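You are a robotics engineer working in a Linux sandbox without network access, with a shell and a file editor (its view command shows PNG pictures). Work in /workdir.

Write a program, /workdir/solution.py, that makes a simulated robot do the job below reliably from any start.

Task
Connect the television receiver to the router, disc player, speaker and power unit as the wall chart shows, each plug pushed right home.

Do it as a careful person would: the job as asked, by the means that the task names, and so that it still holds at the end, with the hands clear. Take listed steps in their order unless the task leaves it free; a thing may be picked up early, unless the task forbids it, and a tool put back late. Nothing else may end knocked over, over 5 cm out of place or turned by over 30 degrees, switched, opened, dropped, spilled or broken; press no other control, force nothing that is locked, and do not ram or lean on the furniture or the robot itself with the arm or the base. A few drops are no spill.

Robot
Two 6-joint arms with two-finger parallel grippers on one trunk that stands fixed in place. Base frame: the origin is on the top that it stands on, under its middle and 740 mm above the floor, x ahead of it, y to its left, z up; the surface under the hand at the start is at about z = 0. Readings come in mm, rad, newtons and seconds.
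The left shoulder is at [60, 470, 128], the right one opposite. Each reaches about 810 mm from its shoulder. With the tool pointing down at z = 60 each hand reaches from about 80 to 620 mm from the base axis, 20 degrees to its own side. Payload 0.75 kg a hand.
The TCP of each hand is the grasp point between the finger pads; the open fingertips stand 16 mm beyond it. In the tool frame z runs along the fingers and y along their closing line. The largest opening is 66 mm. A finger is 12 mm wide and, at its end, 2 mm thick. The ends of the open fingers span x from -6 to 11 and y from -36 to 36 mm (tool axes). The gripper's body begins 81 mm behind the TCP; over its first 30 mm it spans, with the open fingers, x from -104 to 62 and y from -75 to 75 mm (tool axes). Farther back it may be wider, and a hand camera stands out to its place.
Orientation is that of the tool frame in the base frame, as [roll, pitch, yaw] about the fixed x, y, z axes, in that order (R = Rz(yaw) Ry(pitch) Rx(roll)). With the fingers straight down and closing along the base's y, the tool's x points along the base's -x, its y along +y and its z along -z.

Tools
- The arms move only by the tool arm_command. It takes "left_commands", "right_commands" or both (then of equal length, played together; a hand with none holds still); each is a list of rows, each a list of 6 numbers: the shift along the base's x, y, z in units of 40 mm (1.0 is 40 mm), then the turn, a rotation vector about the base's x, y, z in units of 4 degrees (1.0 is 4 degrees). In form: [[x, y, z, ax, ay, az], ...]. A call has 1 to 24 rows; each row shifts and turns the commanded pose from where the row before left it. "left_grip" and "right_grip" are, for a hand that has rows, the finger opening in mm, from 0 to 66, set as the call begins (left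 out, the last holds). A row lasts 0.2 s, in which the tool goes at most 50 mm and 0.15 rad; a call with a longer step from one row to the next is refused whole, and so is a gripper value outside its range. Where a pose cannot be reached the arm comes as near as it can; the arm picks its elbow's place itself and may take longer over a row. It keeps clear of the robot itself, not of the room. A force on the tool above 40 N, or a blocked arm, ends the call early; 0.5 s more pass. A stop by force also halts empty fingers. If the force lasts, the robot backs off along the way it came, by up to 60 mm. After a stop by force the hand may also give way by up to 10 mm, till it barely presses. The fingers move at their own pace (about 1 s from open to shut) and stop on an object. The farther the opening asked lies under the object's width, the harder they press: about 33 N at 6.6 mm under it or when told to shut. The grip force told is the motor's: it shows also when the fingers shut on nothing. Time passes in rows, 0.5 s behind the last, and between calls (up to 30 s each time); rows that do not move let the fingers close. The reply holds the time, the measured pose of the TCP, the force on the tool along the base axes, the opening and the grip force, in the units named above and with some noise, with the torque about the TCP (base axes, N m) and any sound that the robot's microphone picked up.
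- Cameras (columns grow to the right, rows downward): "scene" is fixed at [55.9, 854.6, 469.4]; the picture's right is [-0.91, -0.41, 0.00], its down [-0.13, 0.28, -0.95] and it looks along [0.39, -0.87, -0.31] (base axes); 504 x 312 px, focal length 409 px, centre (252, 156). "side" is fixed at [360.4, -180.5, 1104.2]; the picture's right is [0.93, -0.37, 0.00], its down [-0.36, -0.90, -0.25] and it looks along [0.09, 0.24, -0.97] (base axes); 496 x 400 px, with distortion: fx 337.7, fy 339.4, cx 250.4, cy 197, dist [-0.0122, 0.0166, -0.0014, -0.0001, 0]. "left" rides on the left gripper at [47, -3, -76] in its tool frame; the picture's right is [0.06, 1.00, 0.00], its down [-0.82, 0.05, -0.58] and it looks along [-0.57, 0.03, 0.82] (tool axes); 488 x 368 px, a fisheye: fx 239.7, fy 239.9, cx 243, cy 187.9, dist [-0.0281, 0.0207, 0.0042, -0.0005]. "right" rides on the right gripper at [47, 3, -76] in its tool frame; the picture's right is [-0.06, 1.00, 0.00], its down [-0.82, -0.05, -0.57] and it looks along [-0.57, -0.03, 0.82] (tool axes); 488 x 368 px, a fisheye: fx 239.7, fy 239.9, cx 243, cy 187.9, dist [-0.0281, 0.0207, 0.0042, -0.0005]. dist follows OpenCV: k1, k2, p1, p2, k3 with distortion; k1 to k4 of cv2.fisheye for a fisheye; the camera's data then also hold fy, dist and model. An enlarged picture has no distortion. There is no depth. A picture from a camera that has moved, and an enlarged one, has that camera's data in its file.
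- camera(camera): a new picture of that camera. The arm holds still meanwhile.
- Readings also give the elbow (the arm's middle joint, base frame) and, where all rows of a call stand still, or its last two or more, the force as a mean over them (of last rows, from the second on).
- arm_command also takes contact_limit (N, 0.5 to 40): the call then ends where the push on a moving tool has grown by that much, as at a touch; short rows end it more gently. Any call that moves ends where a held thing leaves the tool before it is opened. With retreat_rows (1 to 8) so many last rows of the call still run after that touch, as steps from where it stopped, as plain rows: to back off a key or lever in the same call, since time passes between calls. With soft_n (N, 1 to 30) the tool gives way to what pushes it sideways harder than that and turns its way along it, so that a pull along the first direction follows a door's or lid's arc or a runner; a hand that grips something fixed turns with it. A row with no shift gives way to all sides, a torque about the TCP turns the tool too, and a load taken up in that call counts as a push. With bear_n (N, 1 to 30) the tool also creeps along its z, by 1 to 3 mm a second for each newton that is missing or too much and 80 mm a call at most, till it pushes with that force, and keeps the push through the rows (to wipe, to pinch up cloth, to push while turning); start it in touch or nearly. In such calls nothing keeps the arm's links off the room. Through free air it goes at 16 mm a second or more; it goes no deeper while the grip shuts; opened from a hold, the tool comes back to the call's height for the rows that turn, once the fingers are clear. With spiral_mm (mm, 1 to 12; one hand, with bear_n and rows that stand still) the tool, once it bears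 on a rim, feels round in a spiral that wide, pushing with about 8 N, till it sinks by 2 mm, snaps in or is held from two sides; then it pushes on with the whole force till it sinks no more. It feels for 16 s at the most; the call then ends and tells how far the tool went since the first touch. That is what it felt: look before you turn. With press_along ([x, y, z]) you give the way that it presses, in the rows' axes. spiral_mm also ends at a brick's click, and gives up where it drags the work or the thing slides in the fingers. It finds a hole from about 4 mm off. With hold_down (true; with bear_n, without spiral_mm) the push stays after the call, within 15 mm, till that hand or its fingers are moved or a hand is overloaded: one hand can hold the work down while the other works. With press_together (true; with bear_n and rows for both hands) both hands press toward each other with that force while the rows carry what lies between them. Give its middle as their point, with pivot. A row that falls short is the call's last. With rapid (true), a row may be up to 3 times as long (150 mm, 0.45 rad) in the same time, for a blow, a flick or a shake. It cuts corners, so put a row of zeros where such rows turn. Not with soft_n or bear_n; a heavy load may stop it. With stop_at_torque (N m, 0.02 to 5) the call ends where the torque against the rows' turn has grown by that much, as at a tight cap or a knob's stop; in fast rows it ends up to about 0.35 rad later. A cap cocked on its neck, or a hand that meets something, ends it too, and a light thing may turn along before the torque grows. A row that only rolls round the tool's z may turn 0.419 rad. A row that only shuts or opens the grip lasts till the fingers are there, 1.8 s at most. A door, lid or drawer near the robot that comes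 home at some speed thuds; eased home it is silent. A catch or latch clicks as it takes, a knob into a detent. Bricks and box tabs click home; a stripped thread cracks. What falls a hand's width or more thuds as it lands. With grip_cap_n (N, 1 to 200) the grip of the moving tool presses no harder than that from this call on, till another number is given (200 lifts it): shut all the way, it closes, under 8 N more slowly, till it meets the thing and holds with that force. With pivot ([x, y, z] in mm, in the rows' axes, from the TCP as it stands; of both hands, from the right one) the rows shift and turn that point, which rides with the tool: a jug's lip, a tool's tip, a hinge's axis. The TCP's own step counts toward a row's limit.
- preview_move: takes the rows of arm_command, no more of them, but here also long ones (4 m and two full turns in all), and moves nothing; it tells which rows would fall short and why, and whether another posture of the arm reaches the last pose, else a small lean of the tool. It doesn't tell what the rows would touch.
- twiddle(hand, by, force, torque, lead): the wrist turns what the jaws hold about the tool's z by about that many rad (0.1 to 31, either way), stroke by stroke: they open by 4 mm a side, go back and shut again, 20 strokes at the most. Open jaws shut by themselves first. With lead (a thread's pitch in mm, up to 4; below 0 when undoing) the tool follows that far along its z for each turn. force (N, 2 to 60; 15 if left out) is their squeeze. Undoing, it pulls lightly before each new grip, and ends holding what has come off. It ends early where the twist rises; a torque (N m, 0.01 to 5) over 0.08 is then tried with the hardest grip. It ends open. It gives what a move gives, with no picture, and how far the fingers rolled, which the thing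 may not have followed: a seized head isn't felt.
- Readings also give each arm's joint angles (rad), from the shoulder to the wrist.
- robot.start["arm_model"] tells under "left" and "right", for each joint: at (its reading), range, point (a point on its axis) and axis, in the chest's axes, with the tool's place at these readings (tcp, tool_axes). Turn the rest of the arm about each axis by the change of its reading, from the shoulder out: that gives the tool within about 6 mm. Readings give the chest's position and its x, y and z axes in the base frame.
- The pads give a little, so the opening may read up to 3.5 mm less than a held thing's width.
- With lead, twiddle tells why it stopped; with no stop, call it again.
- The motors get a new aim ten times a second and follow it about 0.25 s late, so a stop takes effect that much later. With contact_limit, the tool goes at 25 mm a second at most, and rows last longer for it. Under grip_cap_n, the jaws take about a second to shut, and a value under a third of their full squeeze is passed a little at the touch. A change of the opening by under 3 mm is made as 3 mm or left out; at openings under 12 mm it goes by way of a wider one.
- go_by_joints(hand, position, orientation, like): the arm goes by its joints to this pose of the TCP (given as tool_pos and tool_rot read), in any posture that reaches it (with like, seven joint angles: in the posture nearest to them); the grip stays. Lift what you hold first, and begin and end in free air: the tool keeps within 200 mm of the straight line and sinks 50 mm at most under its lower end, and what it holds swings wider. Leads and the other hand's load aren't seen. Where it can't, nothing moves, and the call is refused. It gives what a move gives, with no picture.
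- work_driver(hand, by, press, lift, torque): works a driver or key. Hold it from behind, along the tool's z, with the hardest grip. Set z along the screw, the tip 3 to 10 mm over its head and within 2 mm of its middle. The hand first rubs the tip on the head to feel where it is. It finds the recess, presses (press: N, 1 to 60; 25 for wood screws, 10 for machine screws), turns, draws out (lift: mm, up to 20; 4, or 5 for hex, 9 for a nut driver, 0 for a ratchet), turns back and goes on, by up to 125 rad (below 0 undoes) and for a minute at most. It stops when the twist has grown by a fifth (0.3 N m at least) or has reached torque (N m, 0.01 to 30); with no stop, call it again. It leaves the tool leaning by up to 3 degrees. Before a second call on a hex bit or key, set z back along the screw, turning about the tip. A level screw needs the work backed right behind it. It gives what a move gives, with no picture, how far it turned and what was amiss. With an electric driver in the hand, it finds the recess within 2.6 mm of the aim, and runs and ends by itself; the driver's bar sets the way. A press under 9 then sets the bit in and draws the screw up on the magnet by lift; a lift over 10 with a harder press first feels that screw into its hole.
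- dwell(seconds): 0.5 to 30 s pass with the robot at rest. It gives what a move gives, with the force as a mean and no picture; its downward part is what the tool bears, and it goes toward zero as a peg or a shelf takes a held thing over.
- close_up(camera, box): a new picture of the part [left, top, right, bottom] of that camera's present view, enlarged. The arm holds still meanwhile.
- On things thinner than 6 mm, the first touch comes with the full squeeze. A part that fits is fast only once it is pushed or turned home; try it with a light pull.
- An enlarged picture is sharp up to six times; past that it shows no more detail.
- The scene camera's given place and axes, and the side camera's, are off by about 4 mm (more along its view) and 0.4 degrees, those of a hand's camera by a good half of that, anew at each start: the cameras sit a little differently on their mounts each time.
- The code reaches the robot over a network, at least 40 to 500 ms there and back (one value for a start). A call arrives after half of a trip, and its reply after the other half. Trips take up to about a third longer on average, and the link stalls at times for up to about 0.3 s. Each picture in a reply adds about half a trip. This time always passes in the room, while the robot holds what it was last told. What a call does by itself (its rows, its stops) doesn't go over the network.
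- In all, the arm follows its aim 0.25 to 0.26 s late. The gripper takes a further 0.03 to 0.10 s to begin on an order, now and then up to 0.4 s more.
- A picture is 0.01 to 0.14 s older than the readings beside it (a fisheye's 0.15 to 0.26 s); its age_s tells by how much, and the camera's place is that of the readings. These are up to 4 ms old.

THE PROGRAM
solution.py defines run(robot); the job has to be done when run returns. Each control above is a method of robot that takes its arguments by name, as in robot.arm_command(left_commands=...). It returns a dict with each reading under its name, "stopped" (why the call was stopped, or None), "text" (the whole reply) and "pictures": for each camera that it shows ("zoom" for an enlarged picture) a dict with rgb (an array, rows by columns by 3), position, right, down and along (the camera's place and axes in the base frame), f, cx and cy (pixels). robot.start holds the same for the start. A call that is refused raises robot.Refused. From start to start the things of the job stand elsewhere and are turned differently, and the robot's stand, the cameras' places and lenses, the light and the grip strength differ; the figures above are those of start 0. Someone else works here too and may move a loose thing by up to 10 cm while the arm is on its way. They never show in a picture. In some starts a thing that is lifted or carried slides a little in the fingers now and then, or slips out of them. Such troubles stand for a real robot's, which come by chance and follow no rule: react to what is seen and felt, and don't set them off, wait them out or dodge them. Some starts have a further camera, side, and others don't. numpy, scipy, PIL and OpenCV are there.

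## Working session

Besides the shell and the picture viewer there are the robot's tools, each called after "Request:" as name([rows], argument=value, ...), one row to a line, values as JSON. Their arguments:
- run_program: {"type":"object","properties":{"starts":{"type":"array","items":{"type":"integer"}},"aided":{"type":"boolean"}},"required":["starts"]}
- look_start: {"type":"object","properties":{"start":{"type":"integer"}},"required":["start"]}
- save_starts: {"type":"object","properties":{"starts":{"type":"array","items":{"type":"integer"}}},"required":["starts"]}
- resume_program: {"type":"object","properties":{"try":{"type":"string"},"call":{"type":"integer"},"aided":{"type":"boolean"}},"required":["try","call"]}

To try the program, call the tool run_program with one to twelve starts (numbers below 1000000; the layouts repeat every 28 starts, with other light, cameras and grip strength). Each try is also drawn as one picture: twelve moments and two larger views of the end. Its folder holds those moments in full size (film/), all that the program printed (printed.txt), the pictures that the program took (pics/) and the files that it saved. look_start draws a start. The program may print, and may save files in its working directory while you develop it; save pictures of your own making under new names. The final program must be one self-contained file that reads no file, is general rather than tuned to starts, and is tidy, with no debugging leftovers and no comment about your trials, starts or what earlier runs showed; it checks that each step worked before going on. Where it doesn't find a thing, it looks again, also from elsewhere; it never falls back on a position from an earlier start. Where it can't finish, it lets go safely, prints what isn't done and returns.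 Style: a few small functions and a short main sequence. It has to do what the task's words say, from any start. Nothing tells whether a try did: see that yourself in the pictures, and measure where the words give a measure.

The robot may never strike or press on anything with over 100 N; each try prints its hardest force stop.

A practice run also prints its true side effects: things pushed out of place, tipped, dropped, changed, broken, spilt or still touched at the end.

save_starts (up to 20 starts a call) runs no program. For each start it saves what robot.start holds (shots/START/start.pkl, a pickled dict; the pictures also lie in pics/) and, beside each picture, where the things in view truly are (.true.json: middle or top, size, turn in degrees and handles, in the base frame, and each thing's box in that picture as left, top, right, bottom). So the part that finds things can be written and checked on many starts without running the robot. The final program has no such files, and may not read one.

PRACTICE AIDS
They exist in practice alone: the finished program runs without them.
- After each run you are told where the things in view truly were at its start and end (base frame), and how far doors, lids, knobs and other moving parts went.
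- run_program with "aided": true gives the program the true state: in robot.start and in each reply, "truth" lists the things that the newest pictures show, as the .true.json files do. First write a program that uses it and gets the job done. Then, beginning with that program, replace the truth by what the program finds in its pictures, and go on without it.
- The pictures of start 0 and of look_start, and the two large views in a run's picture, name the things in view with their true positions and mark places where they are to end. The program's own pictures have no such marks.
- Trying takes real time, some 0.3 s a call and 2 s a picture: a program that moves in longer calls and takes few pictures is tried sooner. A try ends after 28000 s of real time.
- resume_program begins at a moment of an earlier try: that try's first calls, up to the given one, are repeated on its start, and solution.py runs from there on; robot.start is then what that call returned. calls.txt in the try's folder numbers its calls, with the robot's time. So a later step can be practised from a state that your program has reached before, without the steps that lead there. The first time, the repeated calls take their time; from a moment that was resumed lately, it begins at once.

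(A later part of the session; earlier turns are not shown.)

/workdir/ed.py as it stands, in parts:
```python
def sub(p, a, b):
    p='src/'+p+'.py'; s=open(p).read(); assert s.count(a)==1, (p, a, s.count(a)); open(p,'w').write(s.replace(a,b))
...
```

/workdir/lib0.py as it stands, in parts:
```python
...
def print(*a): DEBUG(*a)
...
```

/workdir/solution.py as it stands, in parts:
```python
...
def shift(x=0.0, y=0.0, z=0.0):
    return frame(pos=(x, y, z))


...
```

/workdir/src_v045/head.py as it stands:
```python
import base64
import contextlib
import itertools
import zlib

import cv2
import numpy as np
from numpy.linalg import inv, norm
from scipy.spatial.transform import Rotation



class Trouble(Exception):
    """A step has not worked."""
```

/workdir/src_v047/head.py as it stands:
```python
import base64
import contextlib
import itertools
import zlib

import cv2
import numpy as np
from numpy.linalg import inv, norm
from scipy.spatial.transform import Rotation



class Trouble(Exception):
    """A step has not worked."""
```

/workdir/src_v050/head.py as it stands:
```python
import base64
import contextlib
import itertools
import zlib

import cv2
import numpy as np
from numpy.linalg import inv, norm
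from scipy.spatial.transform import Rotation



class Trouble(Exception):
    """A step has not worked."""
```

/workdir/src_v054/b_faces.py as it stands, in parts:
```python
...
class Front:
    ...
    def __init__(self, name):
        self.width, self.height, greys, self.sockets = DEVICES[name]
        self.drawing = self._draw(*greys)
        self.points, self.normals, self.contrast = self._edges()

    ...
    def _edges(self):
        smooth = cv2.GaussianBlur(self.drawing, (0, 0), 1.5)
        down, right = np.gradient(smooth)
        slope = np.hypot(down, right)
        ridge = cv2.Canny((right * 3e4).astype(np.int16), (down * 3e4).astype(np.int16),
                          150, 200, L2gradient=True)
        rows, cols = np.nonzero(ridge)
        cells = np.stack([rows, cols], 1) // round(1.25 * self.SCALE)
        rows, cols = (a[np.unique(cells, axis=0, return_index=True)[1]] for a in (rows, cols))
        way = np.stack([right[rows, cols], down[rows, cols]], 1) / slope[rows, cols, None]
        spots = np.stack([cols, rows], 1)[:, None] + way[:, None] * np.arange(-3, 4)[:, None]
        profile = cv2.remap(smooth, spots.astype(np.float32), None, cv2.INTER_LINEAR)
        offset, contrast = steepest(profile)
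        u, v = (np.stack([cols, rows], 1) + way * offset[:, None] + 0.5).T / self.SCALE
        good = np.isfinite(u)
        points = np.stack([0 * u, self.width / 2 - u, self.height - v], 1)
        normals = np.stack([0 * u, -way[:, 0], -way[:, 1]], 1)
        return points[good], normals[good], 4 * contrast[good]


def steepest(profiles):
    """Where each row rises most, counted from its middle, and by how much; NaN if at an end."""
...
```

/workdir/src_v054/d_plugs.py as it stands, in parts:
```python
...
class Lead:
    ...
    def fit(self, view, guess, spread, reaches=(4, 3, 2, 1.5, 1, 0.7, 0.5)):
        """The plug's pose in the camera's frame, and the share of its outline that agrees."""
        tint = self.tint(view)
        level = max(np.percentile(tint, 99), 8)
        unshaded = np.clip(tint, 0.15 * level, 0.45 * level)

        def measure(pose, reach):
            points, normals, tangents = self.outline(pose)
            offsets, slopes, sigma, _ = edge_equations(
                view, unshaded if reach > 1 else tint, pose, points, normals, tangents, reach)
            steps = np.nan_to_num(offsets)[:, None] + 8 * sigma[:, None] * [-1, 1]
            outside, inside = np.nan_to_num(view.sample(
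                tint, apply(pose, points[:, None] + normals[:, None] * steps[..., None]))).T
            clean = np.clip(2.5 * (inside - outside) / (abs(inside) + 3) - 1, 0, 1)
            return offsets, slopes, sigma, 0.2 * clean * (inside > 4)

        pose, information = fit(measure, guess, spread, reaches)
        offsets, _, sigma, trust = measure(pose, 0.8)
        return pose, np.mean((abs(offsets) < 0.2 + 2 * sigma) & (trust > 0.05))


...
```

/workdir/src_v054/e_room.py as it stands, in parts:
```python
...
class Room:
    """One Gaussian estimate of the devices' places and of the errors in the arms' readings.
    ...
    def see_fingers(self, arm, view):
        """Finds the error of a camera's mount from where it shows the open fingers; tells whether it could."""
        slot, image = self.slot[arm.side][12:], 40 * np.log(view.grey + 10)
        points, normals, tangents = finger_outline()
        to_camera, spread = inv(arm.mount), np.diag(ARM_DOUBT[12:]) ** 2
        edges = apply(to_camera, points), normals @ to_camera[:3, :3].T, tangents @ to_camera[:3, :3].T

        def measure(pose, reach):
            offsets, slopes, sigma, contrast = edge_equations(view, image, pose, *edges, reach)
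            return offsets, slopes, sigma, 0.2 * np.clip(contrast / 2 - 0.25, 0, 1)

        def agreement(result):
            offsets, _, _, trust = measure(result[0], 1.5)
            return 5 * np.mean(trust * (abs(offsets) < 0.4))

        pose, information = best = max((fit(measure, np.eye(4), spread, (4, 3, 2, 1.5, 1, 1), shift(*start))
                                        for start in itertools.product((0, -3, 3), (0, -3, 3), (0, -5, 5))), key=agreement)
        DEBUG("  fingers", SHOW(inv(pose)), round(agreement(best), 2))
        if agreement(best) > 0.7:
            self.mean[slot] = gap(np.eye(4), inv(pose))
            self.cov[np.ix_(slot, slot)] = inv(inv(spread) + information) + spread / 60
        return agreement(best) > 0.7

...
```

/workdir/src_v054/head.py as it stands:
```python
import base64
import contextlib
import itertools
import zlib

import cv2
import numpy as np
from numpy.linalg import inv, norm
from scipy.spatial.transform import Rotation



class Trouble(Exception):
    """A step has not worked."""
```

```bash
cd /workdir && cat > e_tmp.py <<'EOF'
from ed import *
sub('src/d_plugs.py', "pose, information = fit(measure, guess, spread, reaches)", "pose, _ = fit(measure, guess, spread, reaches)")
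sub('src/b_faces.py', "self.points, self.normals, self.contrast = self._edges()", "self.points, self.normals = self._edges()")
sub('src/b_faces.py', "offset, contrast = steepest(profile)", "offset, _ = steepest(profile)")
sub('src/b_faces.py', "return points[good], normals[good], 4 * contrast[good]", "return points[good], normals[good]")
sub('src/e_room.py', """        pose, information = best = max((fit(measure, np.eye(4), spread, (4, 3, 2, 1.5, 1, 1), shift(*start))
                                        for start in itertools.product((0, -3, 3), (0, -3, 3), (0, -5, 5))), key=agreement)
""", """        starts = itertools.product((0, -3, 3), (0, -3, 3), (0, -5, 5))
        pose, information = best = max((fit(measure, np.eye(4), spread, (4, 3, 2, 1.5, 1, 1), shift(*start))
                                        for start in starts), key=agreement)
""")
EOF
cat ed.py; python e_tmp.py; python final.py && python -c "import solution; solution.Room()"; grep -n "#" solution.py | grep -v "# ------" 
```

```text
def sub(p, a, b):
    p='src/'+p+'.py'; s=open(p).read(); assert s.count(a)==1, (p, a, s.count(a)); open(p,'w').write(s.replace(a,b))
def between(p, a, z, b):
    p='src/'+p+'.py'; s=open(p).read(); i=s.index(a); j=s.index(z,i) if z else len(s); open(p,'w').write(s[:i]+b+s[j:])
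unused import numpy
unused local fit {'information'}
unused attr contrast
undefined {'np'}
long 597 123 for start in itertools.product((0, -3, 3), (0, -3, 3), (0, -
1566 lines
91:# A front's frame: origin at the middle of its lower edge, x into the device, y left, z up.
92:# Each device: width, height, grey levels (case, print, rim, vents), sockets (label, kind, y, z).
106:                 "audio": (7, 2.3), "power": (7, 3.3)}       # rim and hole: size, or radius
127:"""   # the words as printed on the devices: 40 x 10 mm each, one bit for each quarter millimetre
137:    SCALE = 8       # pixels of the drawing to the millimetre
202:BLEED = 0.12        # how far (mm) blur may move all of a picture's edges to their dark side
313:WIRING = {      # as the wall chart has it
319:# The leads have to cross in pairs. The upper one of a pair is put back out of the way,
320:# and laid over the lower one when that is fast, so that no cord is caught under another.
323:# A plug's frame: origin in the middle of its body's front, x along the metal tip, z up.
324:# Each lead: colour, body width and height, whether the body is round, length of the tip.
331:BODY, SLEEVE = 30, 10       # lengths of a plug's body and of the cone behind it
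332:LOOP = 205                  # length of a lead that is doubled at its middle
333:GRIP_BACK = 18              # how far behind the body's front the fingers hold it
434:        own &= (table[..., 0] > 50) | (abs(table[..., 1]) > 140)        # the robot's trunk is bluish
519:FINGER_EDGES = np.array([       # of an open finger as its camera sees it, in the tool's frame
543:        self.overview = None    # the newest view of the table, and the way into its frame
671:TRAIL = np.array([3, 13, 6.5, 6, 5, 6]) / 1000     # how far friction keeps a joint off its aim
672:STIFFNESS = np.array([68, 245, 275, 85, 110, 15]) * 1000      # of the joints (N mm / rad)
673:STRAIN = 70                                        # the aim may lie this far (mm) beyond the tool
674:LEVER = np.array([1, 1, 1, 200, 200, 200])         # weighs turns against shifts
675:ROW_UNITS = np.repeat([40, np.radians(4)], 3)      # of a command's shifts and turns
676:DOWN = frame(np.diag([-1.0, 1.0, -1.0]))           # fingers down, camera on the robot's side
1065:GRIPPER = np.vstack([       # points on the fingers and the gripper's body, in the tool's frame
1068:HOVER = shift(-22, 0, -52)              # from a grasp to where the camera looks at it
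1069:SIGHT = np.array([-0.17, 0, 0.985])     # its line of sight from there, in the tool's frame
1556:    home = {}       # for each socket that holds its plug: whether that is right homeTraceback (most recent call last):
  File "/workdir/e_tmp.py", line 2, in <module>
    sub('src/d_plugs.py', "pose, information = fit(measure, guess, spread, reaches)", "pose, _ = fit(measure, guess, spread, reaches)")
    ~~~^^^^^^^^^^^^^^^^^^^^^^^^^^^^^^^^^^^^^^^^^^^^^^^^^^^^^^^^^^^^^^^^^^^^^^^^^^^^^^^^^^^^^^^^^^^^^^^^^^^^^^^^^^^^^^^^^^^^^^^^^^^^^^^^
  File "/workdir/ed.py", line 2, in sub
    p='src/'+p+'.py'; s=open(p).read(); assert s.count(a)==1, (p, a, s.count(a)); open(p,'w').write(s.replace(a,b))
                        ~~~~^^^
FileNotFoundError: [Errno 2] No such file or directory: 'src/src/d_plugs.py.py'
```

```bash
cd /workdir && sed -i "s#'src/\([a-z_]*\)\.py'#'\1'#" e_tmp.py && python e_tmp.py; python final.py && python -c "import solution; solution.Room(); print('ok')"; cp solution.py final_055.py; python - <<'EOF'
used=[1012,2022,3031,4040,5051,6061,7070,8081,9095,10104,11113,12098]
# 28 new start numbers, one for each layout
s=[28*(700+37*k)+k for k in range(28)]
print(s,[x%28 for x in s])
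EOF
```

```text
unused import numpy
undefined {'np'}
1567 lines
ok
[19600, 20637, 21674, 22711, 23748, 24785, 25822, 26859, 27896, 28933, 29970, 31007, 32044, 33081, 34118, 35155, 36192, 37229, 38266, 39303, 40340, 41377, 42414, 43451, 44488, 45525, 46562, 47599] [0, 1, 2, 3, 4, 5, 6, 7, 8, 9, 10, 11, 12, 13, 14, 15, 16, 17, 18, 19, 20, 21, 22, 23, 24, 25, 26, 27]
```

Request:
run_program(starts=[19600,20637,21674,22711,23748,24785,25822,26859,27896,28933], aided=false)

```text
start 19600: the program ran to its end; ended at 920 s after 578 calls; force stops 0; side effects: none; picture: runs/055_start19600/film.png
truly, at the start (base frame, mm): network lead middle [310.0, 122.0, 3.0]; network plug middle [434.0, 149.0, 7.0], turned -102.0 degrees; network plug middle [413.0, 48.0, 7.0], turned -102.0 degrees; video lead middle [229.0, 203.0, 4.0]; video plug middle [351.0, 227.0, 6.0], turned -104.0 degrees; video plug middle [330.0, 125.0, 6.0], turned -104.0 degrees; audio lead middle [277.0, -200.0, 4.0]; audio plug middle [385.0, -133.0, 6.0], turned -84.0 degrees; audio plug middle [400.0, -237.0, 6.0], turned -83.0 degrees; power lead middle [322.0, -117.0, 3.0]; power plug middle [438.0, -68.0, 7.0], turned -92.0 degrees; power plug middle [434.0, -172.0, 7.0], turned -92.0 degrees; speaker middle [574.0, -192.0, 85.0], turned -90.0 degrees; disc player middle [574.0, 238.0, 43.0], turned -90.0 degrees; receiver middle [574.0, 5.0, 45.0], turned -90.0 degrees; router middle [554.0, 371.0, 80.0], turned -89.0 degrees
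truly, at the end (base frame, mm): network lead middle [390.0, 243.0, 22.0]; network plug middle [486.0, 370.0, 45.0], turned -89.0 degrees; network plug middle [486.0, 117.0, 45.0], turned -91.0 degrees; video lead middle [377.0, 113.0, 22.0]; video plug middle [484.0, 197.0, 45.0], turned -90.0 degrees; video plug middle [484.0, 28.0, 45.0], turned -90.0 degrees; audio lead middle [377.0, -106.0, 23.0]; audio plug middle [487.0, -18.0, 45.0], turned -90.0 degrees; audio plug middle [487.0, -192.0, 45.0], turned -90.0 degrees; power lead middle [377.0, -195.0, 22.0]; power plug middle [484.0, -108.0, 44.0], turned -90.0 degrees; power plug middle [484.0, -283.0, 45.0], turned -90.0 degrees; copper-ended battery middle [295.0, 475.0, 13.0], turned -90.0 degrees; copper-ended battery middle [340.0, 475.0, 13.0], turned -90.0 degrees; battery rest middle [355.0, 475.0, 9.0], turned -90.0 degrees; battery lid middle [405.0, 475.0, 18.0], turned -90.0 degrees

start 20637: the program ran to its end; ended at 868 s after 561 calls; force stops 0; side effects: none; picture: runs/055_start20637/film.png
truly, at the start (base frame, mm): network lead middle [256.0, 151.0, 3.0]; network plug middle [374.0, 199.0, 7.0], turned -92.0 degrees; network plug middle [370.0, 95.0, 7.0], turned -92.0 degrees; video lead middle [231.0, 287.0, 3.0]; video plug middle [336.0, 355.0, 6.0], turned -82.0 degrees; video plug middle [351.0, 252.0, 6.0], turned -82.0 degrees; audio lead middle [315.0, -164.0, 3.0]; audio plug middle [441.0, -186.0, 6.0], turned -124.0 degrees; audio plug middle [382.0, -273.0, 6.0], turned -124.0 degrees; power lead middle [316.0, -17.0, 3.0]; power plug middle [432.0, 32.0, 7.0], turned -92.0 degrees; power plug middle [429.0, -72.0, 7.0], turned -92.0 degrees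; speaker middle [574.0, -192.0, 85.0], turned -90.0 degrees; power unit middle [530.0, -284.0, 45.0], turned -90.0 degrees; receiver middle [574.0, 5.0, 45.0], turned -90.0 degrees; disc player middle [574.0, 238.0, 43.0], turned -90.0 degrees
truly, at the end (base frame, mm): network lead middle [388.0, 239.0, 22.0]; network plug middle [485.0, 362.0, 45.0], turned -90.0 degrees; network plug middle [486.0, 118.0, 45.0], turned -90.0 degrees; video lead middle [376.0, 113.0, 22.0]; video plug middle [483.0, 199.0, 45.0], turned -90.0 degrees; video plug middle [484.0, 27.0, 44.0], turned -90.0 degrees; audio lead middle [377.0, -106.0, 24.0]; audio plug middle [486.0, -17.0, 45.0], turned -90.0 degrees; audio plug middle [487.0, -192.0, 45.0], turned -90.0 degrees; power lead middle [377.0, -194.0, 22.0]; power plug middle [485.0, -108.0, 45.0], turned -90.0 degrees; power plug middle [484.0, -283.0, 45.0], turned -90.0 degrees; copper-ended battery middle [295.0, 475.0, 13.0], turned -90.0 degrees; copper-ended battery middle [340.0, 475.0, 13.0], turned -90.0 degrees; battery rest middle [355.0, 475.0, 9.0], turned -90.0 degrees; battery lid middle [405.0, 475.0, 18.0], turned -90.0 degrees

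start 21674: the program ran to its end; ended at 1084 s after 570 calls; force stops 0; side effects: none; picture: runs/055_start21674/film.png
truly, at the start (base frame, mm): network lead middle [270.0, 52.0, 3.0]; network plug middle [365.0, 136.0, 7.0], turned -73.0 degrees; network plug middle [396.0, 37.0, 7.0], turned -73.0 degrees; video lead middle [192.0, 112.0, 4.0]; video plug middle [292.0, 188.0, 6.0], turned -78.0 degrees; video plug middle [314.0, 86.0, 6.0], turned -77.0 degrees; audio lead middle [249.0, -225.0, 4.0]; audio plug middle [373.0, -211.0, 6.0], turned -107.0 degrees; audio plug middle [345.0, -309.0, 6.0], turned -107.0 degrees; power lead middle [230.0, -115.0, 4.0]; power plug middle [338.0, -48.0, 7.0], turned -83.0 degrees; power plug middle [347.0, -148.0, 7.0], turned -81.0 degrees; disc player middle [524.0, 188.0, 43.0], turned -90.0 degrees; router middle [507.0, 317.0, 80.0], turned -89.0 degrees; receiver middle [524.0, -45.0, 45.0], turned -90.0 degrees; speaker middle [524.0, -242.0, 85.0], turned -90.0 degrees
truly, at the end (base frame, mm): network lead middle [339.0, 192.0, 22.0]; network plug middle [436.0, 317.0, 45.0], turned -89.0 degrees; network plug middle [436.0, 68.0, 45.0], turned -90.0 degrees; video lead middle [327.0, 63.0, 22.0]; video plug middle [434.0, 147.0, 45.0], turned -90.0 degrees; video plug middle [434.0, -22.0, 44.0], turned -90.0 degrees; audio lead middle [326.0, -156.0, 23.0]; audio plug middle [437.0, -68.0, 45.0], turned -89.0 degrees; audio plug middle [435.0, -242.0, 45.0], turned -90.0 degrees; power lead middle [328.0, -247.0, 25.0]; power plug middle [434.0, -336.0, 45.0], turned 90.0 degrees; power plug middle [434.0, -158.0, 45.0], turned 90.0 degrees; copper-ended battery middle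 [290.0, 425.0, 13.0], turned -90.0 degrees; copper-ended battery middle [245.0, 425.0, 13.0], turned -90.0 degrees; battery lid middle [355.0, 425.0, 18.0], turned -90.0 degrees; battery rest middle [305.0, 425.0, 9.0], turned -90.0 degrees

start 22711: the program ran to its end; ended at 981 s after 581 calls; force stops 0; side effects: none; picture: runs/055_start22711/film.png
truly, at the start (base frame, mm): network lead middle [254.0, 54.0, 3.0]; network plug middle [332.0, 153.0, 7.0], turned -61.0 degrees; network plug middle [381.0, 63.0, 7.0], turned -66.0 degrees; video lead middle [305.0, 324.0, 3.0]; video plug middle [430.0, 321.0, 6.0], turned -116.0 degrees; video plug middle [385.0, 227.0, 6.0], turned -116.0 degrees; audio lead middle [193.0, -149.0, 3.0]; audio plug middle [290.0, -67.0, 6.0], turned -74.0 degrees; audio plug middle [320.0, -166.0, 6.0], turned -74.0 degrees; power lead middle [312.0, -54.0, 3.0]; power plug middle [436.0, -36.0, 7.0], turned -106.0 degrees; power plug middle [407.0, -136.0, 7.0], turned -106.0 degrees; speaker middle [574.0, -192.0, 85.0], turned -90.0 degrees; receiver middle [574.0, 5.0, 45.0], turned -90.0 degrees; power unit middle [574.0, -282.0, 45.0], turned -90.0 degrees; disc player middle [574.0, 238.0, 43.0], turned -90.0 degrees
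truly, at the end (base frame, mm): network lead middle [390.0, 244.0, 22.0]; network plug middle [486.0, 371.0, 45.0], turned -89.0 degrees; network plug middle [486.0, 118.0, 45.0], turned -91.0 degrees; video lead middle [376.0, 113.0, 22.0]; video plug middle [484.0, 197.0, 45.0], turned -89.0 degrees; video plug middle [484.0, 28.0, 45.0], turned -90.0 degrees; audio lead middle [377.0, -105.0, 23.0]; audio plug middle [487.0, -17.0, 45.0], turned -90.0 degrees; audio plug middle [487.0, -192.0, 45.0], turned -90.0 degrees; power lead middle [377.0, -193.0, 22.0]; power plug middle [485.0, -107.0, 45.0], turned -90.0 degrees; power plug middle [484.0, -282.0, 45.0], turned -90.0 degrees; copper-ended battery middle [295.0, 475.0, 13.0], turned -90.0 degrees; copper-ended battery middle [340.0, 475.0, 13.0], turned -90.0 degrees; battery rest middle [355.0, 475.0, 9.0], turned -90.0 degrees; battery lid middle [405.0, 475.0, 18.0], turned -90.0 degrees

start 23748: the program ran to its end; ended at 917 s after 567 calls; force stops 0; side effects: none; picture: runs/055_start23748/film.png
truly, at the start (base frame, mm): network lead middle [207.0, -43.0, 4.0]; network plug middle [326.0, -28.0, 7.0], turned -111.0 degrees; network plug middle [311.0, -123.0, 7.0], turned -108.0 degrees; video lead middle [227.0, 111.0, 3.0]; video plug middle [365.0, 132.0, 6.0], turned -93.0 degrees; video plug middle [305.0, 26.0, 6.0], turned -107.0 degrees; audio lead middle [305.0, -318.0, 3.0]; audio plug middle [430.0, -295.0, 6.0], turned -104.0 degrees; audio plug middle [406.0, -396.0, 6.0], turned -104.0 degrees; power lead middle [279.0, -115.0, 3.0]; power plug middle [396.0, -69.0, 7.0], turned -93.0 degrees; power plug middle [390.0, -173.0, 7.0], turned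 -93.0 degrees; disc player middle [574.0, 138.0, 43.0], turned -90.0 degrees; router middle [574.0, 262.0, 80.0], turned -90.0 degrees; copper-ended battery middle [340.0, 375.0, 13.0], turned -90.0 degrees; receiver middle [574.0, -95.0, 45.0], turned -90.0 degrees
truly, at the end (base frame, mm): network lead middle [388.0, 140.0, 22.0]; network plug middle [486.0, 262.0, 45.0], turned -90.0 degrees; network plug middle [486.0, 17.0, 45.0], turned -90.0 degrees; video lead middle [377.0, 12.0, 22.0]; video plug middle [484.0, 97.0, 45.0], turned -89.0 degrees; video plug middle [484.0, -73.0, 45.0], turned -90.0 degrees; audio lead middle [377.0, -204.0, 23.0]; audio plug middle [486.0, -118.0, 45.0], turned -90.0 degrees; audio plug middle [487.0, -292.0, 45.0], turned -90.0 degrees; power lead middle [377.0, -301.0, 23.0]; power plug middle [485.0, -208.0, 45.0], turned -89.0 degrees; power plug middle [482.0, -396.0, 45.0], turned -91.0 degrees; copper-ended battery middle [295.0, 375.0, 13.0], turned -90.0 degrees; copper-ended battery middle [340.0, 375.0, 13.0], turned -90.0 degrees; battery rest middle [355.0, 375.0, 9.0], turned -90.0 degrees; battery lid middle [405.0, 375.0, 18.0], turned -90.0 degrees

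start 24785: the program ran to its end; ended at 1084 s after 589 calls; force stops 0; side effects: none; picture: runs/055_start24785/film.png
truly, at the start (base frame, mm): network lead middle [207.0, 21.0, 3.0]; network plug middle [321.0, 78.0, 7.0], turned -88.0 degrees; network plug middle [325.0, -26.0, 7.0], turned -88.0 degrees; video lead middle [297.0, 299.0, 3.0]; video plug middle [381.0, 392.0, 6.0], turned -67.0 degrees; video plug middle [422.0, 296.0, 6.0], turned -67.0 degrees; audio lead middle [246.0, -212.0, 4.0]; audio plug middle [351.0, -139.0, 6.0], turned -78.0 degrees; audio plug middle [370.0, -240.0, 6.0], turned -79.0 degrees; power lead middle [309.0, -144.0, 3.0]; power plug middle [394.0, -52.0, 7.0], turned -67.0 degrees; power plug middle [434.0, -148.0, 7.0], turned -67.0 degrees; disc player middle [574.0, 238.0, 43.0], turned -90.0 degrees; router middle [543.0, 383.0, 80.0], turned -77.0 degrees; copper-ended battery middle [295.0, 475.0, 13.0], turned -90.0 degrees; copper-ended battery middle [340.0, 475.0, 13.0], turned -90.0 degrees
truly, at the end (base frame, mm): network lead middle [386.0, 236.0, 22.0]; network plug middle [483.0, 368.0, 45.0], turned -77.0 degrees; network plug middle [486.0, 118.0, 45.0], turned -90.0 degrees; video lead middle [376.0, 113.0, 22.0]; video plug middle [483.0, 198.0, 45.0], turned -89.0 degrees; video plug middle [484.0, 28.0, 44.0], turned -91.0 degrees; audio lead middle [377.0, -105.0, 23.0]; audio plug middle [487.0, -17.0, 45.0], turned -91.0 degrees; audio plug middle [487.0, -192.0, 45.0], turned -90.0 degrees; power lead middle [376.0, -186.0, 22.0]; power plug middle [484.0, -107.0, 45.0], turned -90.0 degrees; power plug middle [482.0, -287.0, 45.0], turned -106.0 degrees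; copper-ended battery middle [295.0, 475.0, 13.0], turned -90.0 degrees; copper-ended battery middle [340.0, 475.0, 13.0], turned -90.0 degrees; battery rest middle [355.0, 475.0, 9.0], turned -90.0 degrees; battery lid middle [405.0, 475.0, 18.0], turned -90.0 degrees

start 25822: the program ran to its end; ended at 1046 s after 614 calls; force stops 1, the hardest at 40 N; side effects: none; picture: runs/055_start25822/film.png
truly, at the start (base frame, mm): network lead middle [230.0, 104.0, 3.0]; network plug middle [357.0, 94.0, 7.0], turned -118.0 degrees; network plug middle [306.0, 4.0, 7.0], turned -118.0 degrees; video lead middle [149.0, 152.0, 4.0]; video plug middle [270.0, 185.0, 6.0], turned -101.0 degrees; video plug middle [252.0, 82.0, 6.0], turned -98.0 degrees; audio lead middle [259.0, -314.0, 3.0]; audio plug middle [366.0, -245.0, 6.0], turned -81.0 degrees; audio plug middle [383.0, -347.0, 6.0], turned -81.0 degrees; power lead middle [289.0, -31.0, 3.0]; power plug middle [405.0, 17.0, 7.0], turned -92.0 degrees; power plug middle [401.0, -87.0, 7.0], turned -92.0 degrees; speaker middle [524.0, -242.0, 85.0], turned -90.0 degrees; disc player middle [524.0, 188.0, 43.0], turned -90.0 degrees; receiver middle [524.0, -45.0, 45.0], turned -90.0 degrees; router middle [524.0, 319.0, 80.0], turned -88.0 degrees
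truly, at the end (base frame, mm): network lead middle [339.0, 192.0, 22.0]; network plug middle [436.0, 318.0, 45.0], turned -88.0 degrees; network plug middle [436.0, 68.0, 45.0], turned -90.0 degrees; video lead middle [327.0, 63.0, 22.0]; video plug middle [434.0, 148.0, 45.0], turned -90.0 degrees; video plug middle [434.0, -22.0, 45.0], turned -90.0 degrees; audio lead middle [327.0, -155.0, 24.0]; audio plug middle [437.0, -68.0, 45.0], turned -90.0 degrees; audio plug middle [436.0, -242.0, 45.0], turned -90.0 degrees; power lead middle [327.0, -242.0, 23.0]; power plug middle [435.0, -158.0, 45.0], turned -90.0 degrees; power plug middle [435.0, -331.0, 45.0], turned -91.0 degrees; copper-ended battery middle [290.0, 425.0, 13.0], turned -90.0 degrees; copper-ended battery middle [245.0, 425.0, 13.0], turned -90.0 degrees; battery lid middle [355.0, 425.0, 18.0], turned -90.0 degrees; battery rest middle [305.0, 425.0, 9.0], turned -90.0 degrees

start 26859: the program ran to its end; ended at 894 s after 561 calls; force stops 0; side effects: none; picture: runs/055_start26859/film.png
truly, at the start (base frame, mm): network lead middle [334.0, 40.0, 3.0]; network plug middle [447.0, 75.0, 7.0], turned -89.0 degrees; network plug middle [449.0, -28.0, 7.0], turned -89.0 degrees; video lead middle [211.0, 267.0, 3.0]; video plug middle [309.0, 344.0, 6.0], turned -76.0 degrees; video plug middle [334.0, 243.0, 6.0], turned -76.0 degrees; audio lead middle [298.0, -110.0, 3.0]; audio plug middle [418.0, -66.0, 6.0], turned -94.0 degrees; audio plug middle [411.0, -169.0, 6.0], turned -94.0 degrees; power lead middle [250.0, -56.0, 4.0]; power plug middle [377.0, -26.0, 7.0], turned -95.0 degrees; power plug middle [348.0, -129.0, 7.0], turned -104.0 degrees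; speaker middle [574.0, -192.0, 85.0], turned -90.0 degrees; receiver middle [574.0, 5.0, 45.0], turned -90.0 degrees; disc player middle [574.0, 238.0, 43.0], turned -90.0 degrees; power unit middle [574.0, -282.0, 45.0], turned -90.0 degrees
truly, at the end (base frame, mm): network lead middle [382.0, 246.0, 22.0]; network plug middle [475.0, 362.0, 45.0], turned -85.0 degrees; network plug middle [485.0, 118.0, 45.0], turned -92.0 degrees; video lead middle [377.0, 113.0, 22.0]; video plug middle [484.0, 197.0, 45.0], turned -90.0 degrees; video plug middle [484.0, 27.0, 45.0], turned -90.0 degrees; audio lead middle [377.0, -105.0, 24.0]; audio plug middle [487.0, -18.0, 45.0], turned -91.0 degrees; audio plug middle [486.0, -192.0, 45.0], turned -90.0 degrees; power lead middle [377.0, -193.0, 22.0]; power plug middle [484.0, -108.0, 45.0], turned -90.0 degrees; power plug middle [484.0, -282.0, 45.0], turned -91.0 degrees; copper-ended battery middle [295.0, 475.0, 13.0], turned -90.0 degrees; copper-ended battery middle [340.0, 475.0, 13.0], turned -90.0 degrees; battery rest middle [355.0, 475.0, 9.0], turned -90.0 degrees; battery lid middle [405.0, 475.0, 18.0], turned -90.0 degrees

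start 27896: the program ran to its end; ended at 1083 s after 587 calls; force stops 0; side effects: none; picture: runs/055_start27896/film.png
truly, at the start (base frame, mm): network lead middle [318.0, -50.0, 3.0]; network plug middle [398.0, 49.0, 7.0], turned -63.0 degrees; network plug middle [445.0, -44.0, 7.0], turned -64.0 degrees; video lead middle [297.0, 331.0, 3.0]; video plug middle [417.0, 365.0, 6.0], turned -99.0 degrees; video plug middle [401.0, 262.0, 6.0], turned -99.0 degrees; audio lead middle [190.0, -192.0, 3.0]; audio plug middle [295.0, -118.0, 7.0], turned -79.0 degrees; audio plug middle [313.0, -222.0, 6.0], turned -79.0 degrees; power lead middle [305.0, -129.0, 4.0]; power plug middle [425.0, -94.0, 7.0], turned -98.0 degrees; power plug middle [412.0, -196.0, 7.0], turned -97.0 degrees; disc player middle [574.0, 238.0, 43.0], turned -90.0 degrees; receiver middle [574.0, 5.0, 45.0], turned -90.0 degrees; router middle [549.0, 377.0, 80.0], turned -82.0 degrees; speaker middle [574.0, -192.0, 85.0], turned -90.0 degrees
truly, at the end (base frame, mm): network lead middle [389.0, 242.0, 22.0]; network plug middle [484.0, 374.0, 45.0], turned -82.0 degrees; network plug middle [486.0, 118.0, 45.0], turned -91.0 degrees; video lead middle [376.0, 113.0, 21.0]; video plug middle [483.0, 197.0, 44.0], turned -90.0 degrees; video plug middle [484.0, 28.0, 44.0], turned -90.0 degrees; audio lead middle [377.0, -105.0, 23.0]; audio plug middle [487.0, -17.0, 45.0], turned -90.0 degrees; audio plug middle [487.0, -191.0, 45.0], turned -90.0 degrees; power lead middle [377.0, -195.0, 22.0]; power plug middle [484.0, -108.0, 45.0], turned -90.0 degrees; power plug middle [483.0, -284.0, 45.0], turned -89.0 degrees; copper-ended battery middle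 [295.0, 475.0, 13.0], turned -90.0 degrees; copper-ended battery middle [340.0, 475.0, 13.0], turned -90.0 degrees; battery rest middle [355.0, 475.0, 9.0], turned -90.0 degrees; battery lid middle [405.0, 475.0, 18.0], turned -90.0 degrees

start 28933: the program ran to its end; ended at 891 s after 567 calls; force stops 0; side effects: none; picture: runs/055_start28933/film.png
truly, at the start (base frame, mm): network lead middle [286.0, 165.0, 3.0]; network plug middle [412.0, 180.0, 7.0], turned -107.0 degrees; network plug middle [381.0, 81.0, 7.0], turned -107.0 degrees; video lead middle [330.0, 304.0, 3.0]; video plug middle [430.0, 380.0, 6.0], turned -77.0 degrees; video plug middle [453.0, 278.0, 6.0], turned -77.0 degrees; audio lead middle [235.0, -150.0, 4.0]; audio plug middle [332.0, -66.0, 6.0], turned -73.0 degrees; audio plug middle [362.0, -165.0, 6.0], turned -73.0 degrees; power lead middle [287.0, -93.0, 3.0]; power plug middle [366.0, 5.0, 7.0], turned -63.0 degrees; power plug middle [412.0, -88.0, 7.0], turned -63.0 degrees; speaker middle [574.0, -192.0, 85.0], turned -90.0 degrees; power unit middle [540.0, -286.0, 45.0], turned -88.0 degrees; disc player middle [574.0, 238.0, 43.0], turned -90.0 degrees; receiver middle [574.0, 5.0, 45.0], turned -90.0 degrees
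truly, at the end (base frame, mm): network lead middle [381.0, 240.0, 22.0]; network plug middle [469.0, 367.0, 45.0], turned -91.0 degrees; network plug middle [486.0, 118.0, 45.0], turned -91.0 degrees; video lead middle [376.0, 113.0, 22.0]; video plug middle [483.0, 197.0, 45.0], turned -90.0 degrees; video plug middle [484.0, 28.0, 45.0], turned -90.0 degrees; audio lead middle [377.0, -105.0, 23.0]; audio plug middle [486.0, -17.0, 45.0], turned -89.0 degrees; audio plug middle [487.0, -192.0, 45.0], turned -90.0 degrees; power lead middle [377.0, -195.0, 22.0]; power plug middle [485.0, -107.0, 45.0], turned -90.0 degrees; power plug middle [484.0, -284.0, 45.0], turned -90.0 degrees; copper-ended battery middle [295.0, 475.0, 13.0], turned -90.0 degrees; copper-ended battery middle [340.0, 475.0, 13.0], turned -90.0 degrees; battery rest middle [355.0, 475.0, 9.0], turned -90.0 degrees; battery lid middle [405.0, 475.0, 18.0], turned -90.0 degrees
```

```bash
cd /workdir && for d in runs/055_*; do echo $d; cat $d/printed.txt; done; ls runs/055_start28933 runs/055_start28933/film; ls runs/055_start28933/pics | tail -30; grep -n -i -B3 -A3 "force" runs/055_start25822/calls.txt | head -40
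```

```text
runs/055_start19600
runs/055_start20637
runs/055_start21674
runs/055_start22711
runs/055_start23748
runs/055_start24785
runs/055_start25822
runs/055_start26859
runs/055_start27896
runs/055_start28933
runs/055_start28933:
calls.txt
film
film.png
pics
printed.txt
solution.py

runs/055_start28933/film:
00_0s.png
01_46s.png
02_72s.png
03_109s.png
04_161s.png
05_226s.png
06_283s.png
07_393s.png
08_542s.png
09_710s.png
10_791s.png
11_891s.png
596_zoom.json
596_zoom.png
598_zoom.json
598_zoom.png
599_zoom.json
599_zoom.png
601_zoom.json
601_zoom.png
602_zoom.json
602_zoom.png
604_zoom.json
604_zoom.png
605_zoom.json
605_zoom.png
609_zoom.json
609_zoom.png
610_zoom.json
610_zoom.png
612_zoom.json
612_zoom.png
613_zoom.json
613_zoom.png
615_zoom.json
615_zoom.png
616_zoom.json
616_zoom.png
618_zoom.json
618_zoom.png
619_zoom.json
619_zoom.png
```

View /workdir/runs/055_start28933/film.png

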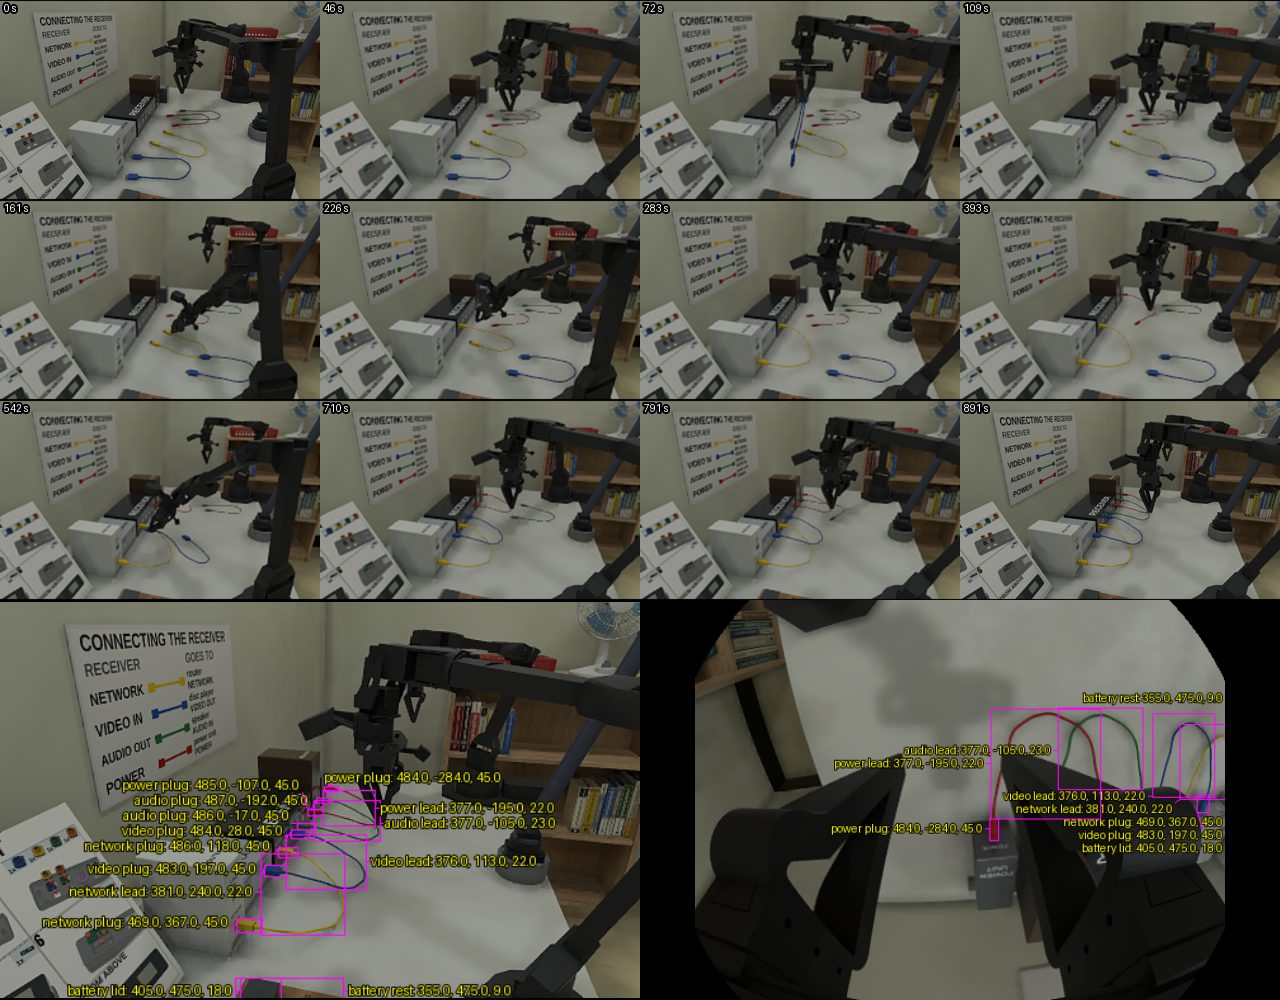

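```bash
cd /workdir && cat > endshots.py <<'EOF'
import sys, glob, cv2, numpy as np
rows=[]
for r in sys.argv[1:]:
    fs=sorted(glob.glob(f'runs/{r}/pics/*_zoom.png'), key=lambda f:int(f.split('/')[-1].split('_')[0]))[-16:][1::2]
    row=[cv2.resize(cv2.imread(f),(240,240),interpolation=cv2.INTER_AREA) for f in fs]
    row=[np.clip(i*(200/np.percentile(i,98)),0,255).astype(np.uint8) for i in row]
    cv2.putText(row[0],r,(2,14),0,0.5,(0,255,255),1)
    rows.append(np.hstack(row))
cv2.imwrite('v/ends.png',np.vstack(rows))
EOF
python endshots.py 055_start28933 055_start26859 055_start25822 055_start24785; head -5 runs/055_start25822/calls.txt | cut -c1-300; grep -n -i "stop" runs/055_start25822/calls.txt | cut -c1-300 | head; grep -c -i snap runs/055_*/calls.txt
```

```text
1 2.4 s arm_command
2 2.7 s camera
3 5.1 s arm_command
4 5.3 s camera
5 7.8 s arm_command
runs/055_start19600/calls.txt:0
runs/055_start20637/calls.txt:0
runs/055_start21674/calls.txt:0
runs/055_start22711/calls.txt:0
runs/055_start23748/calls.txt:0
runs/055_start24785/calls.txt:0
runs/055_start25822/calls.txt:0
runs/055_start26859/calls.txt:0
runs/055_start27896/calls.txt:0
runs/055_start28933/calls.txt:0
```

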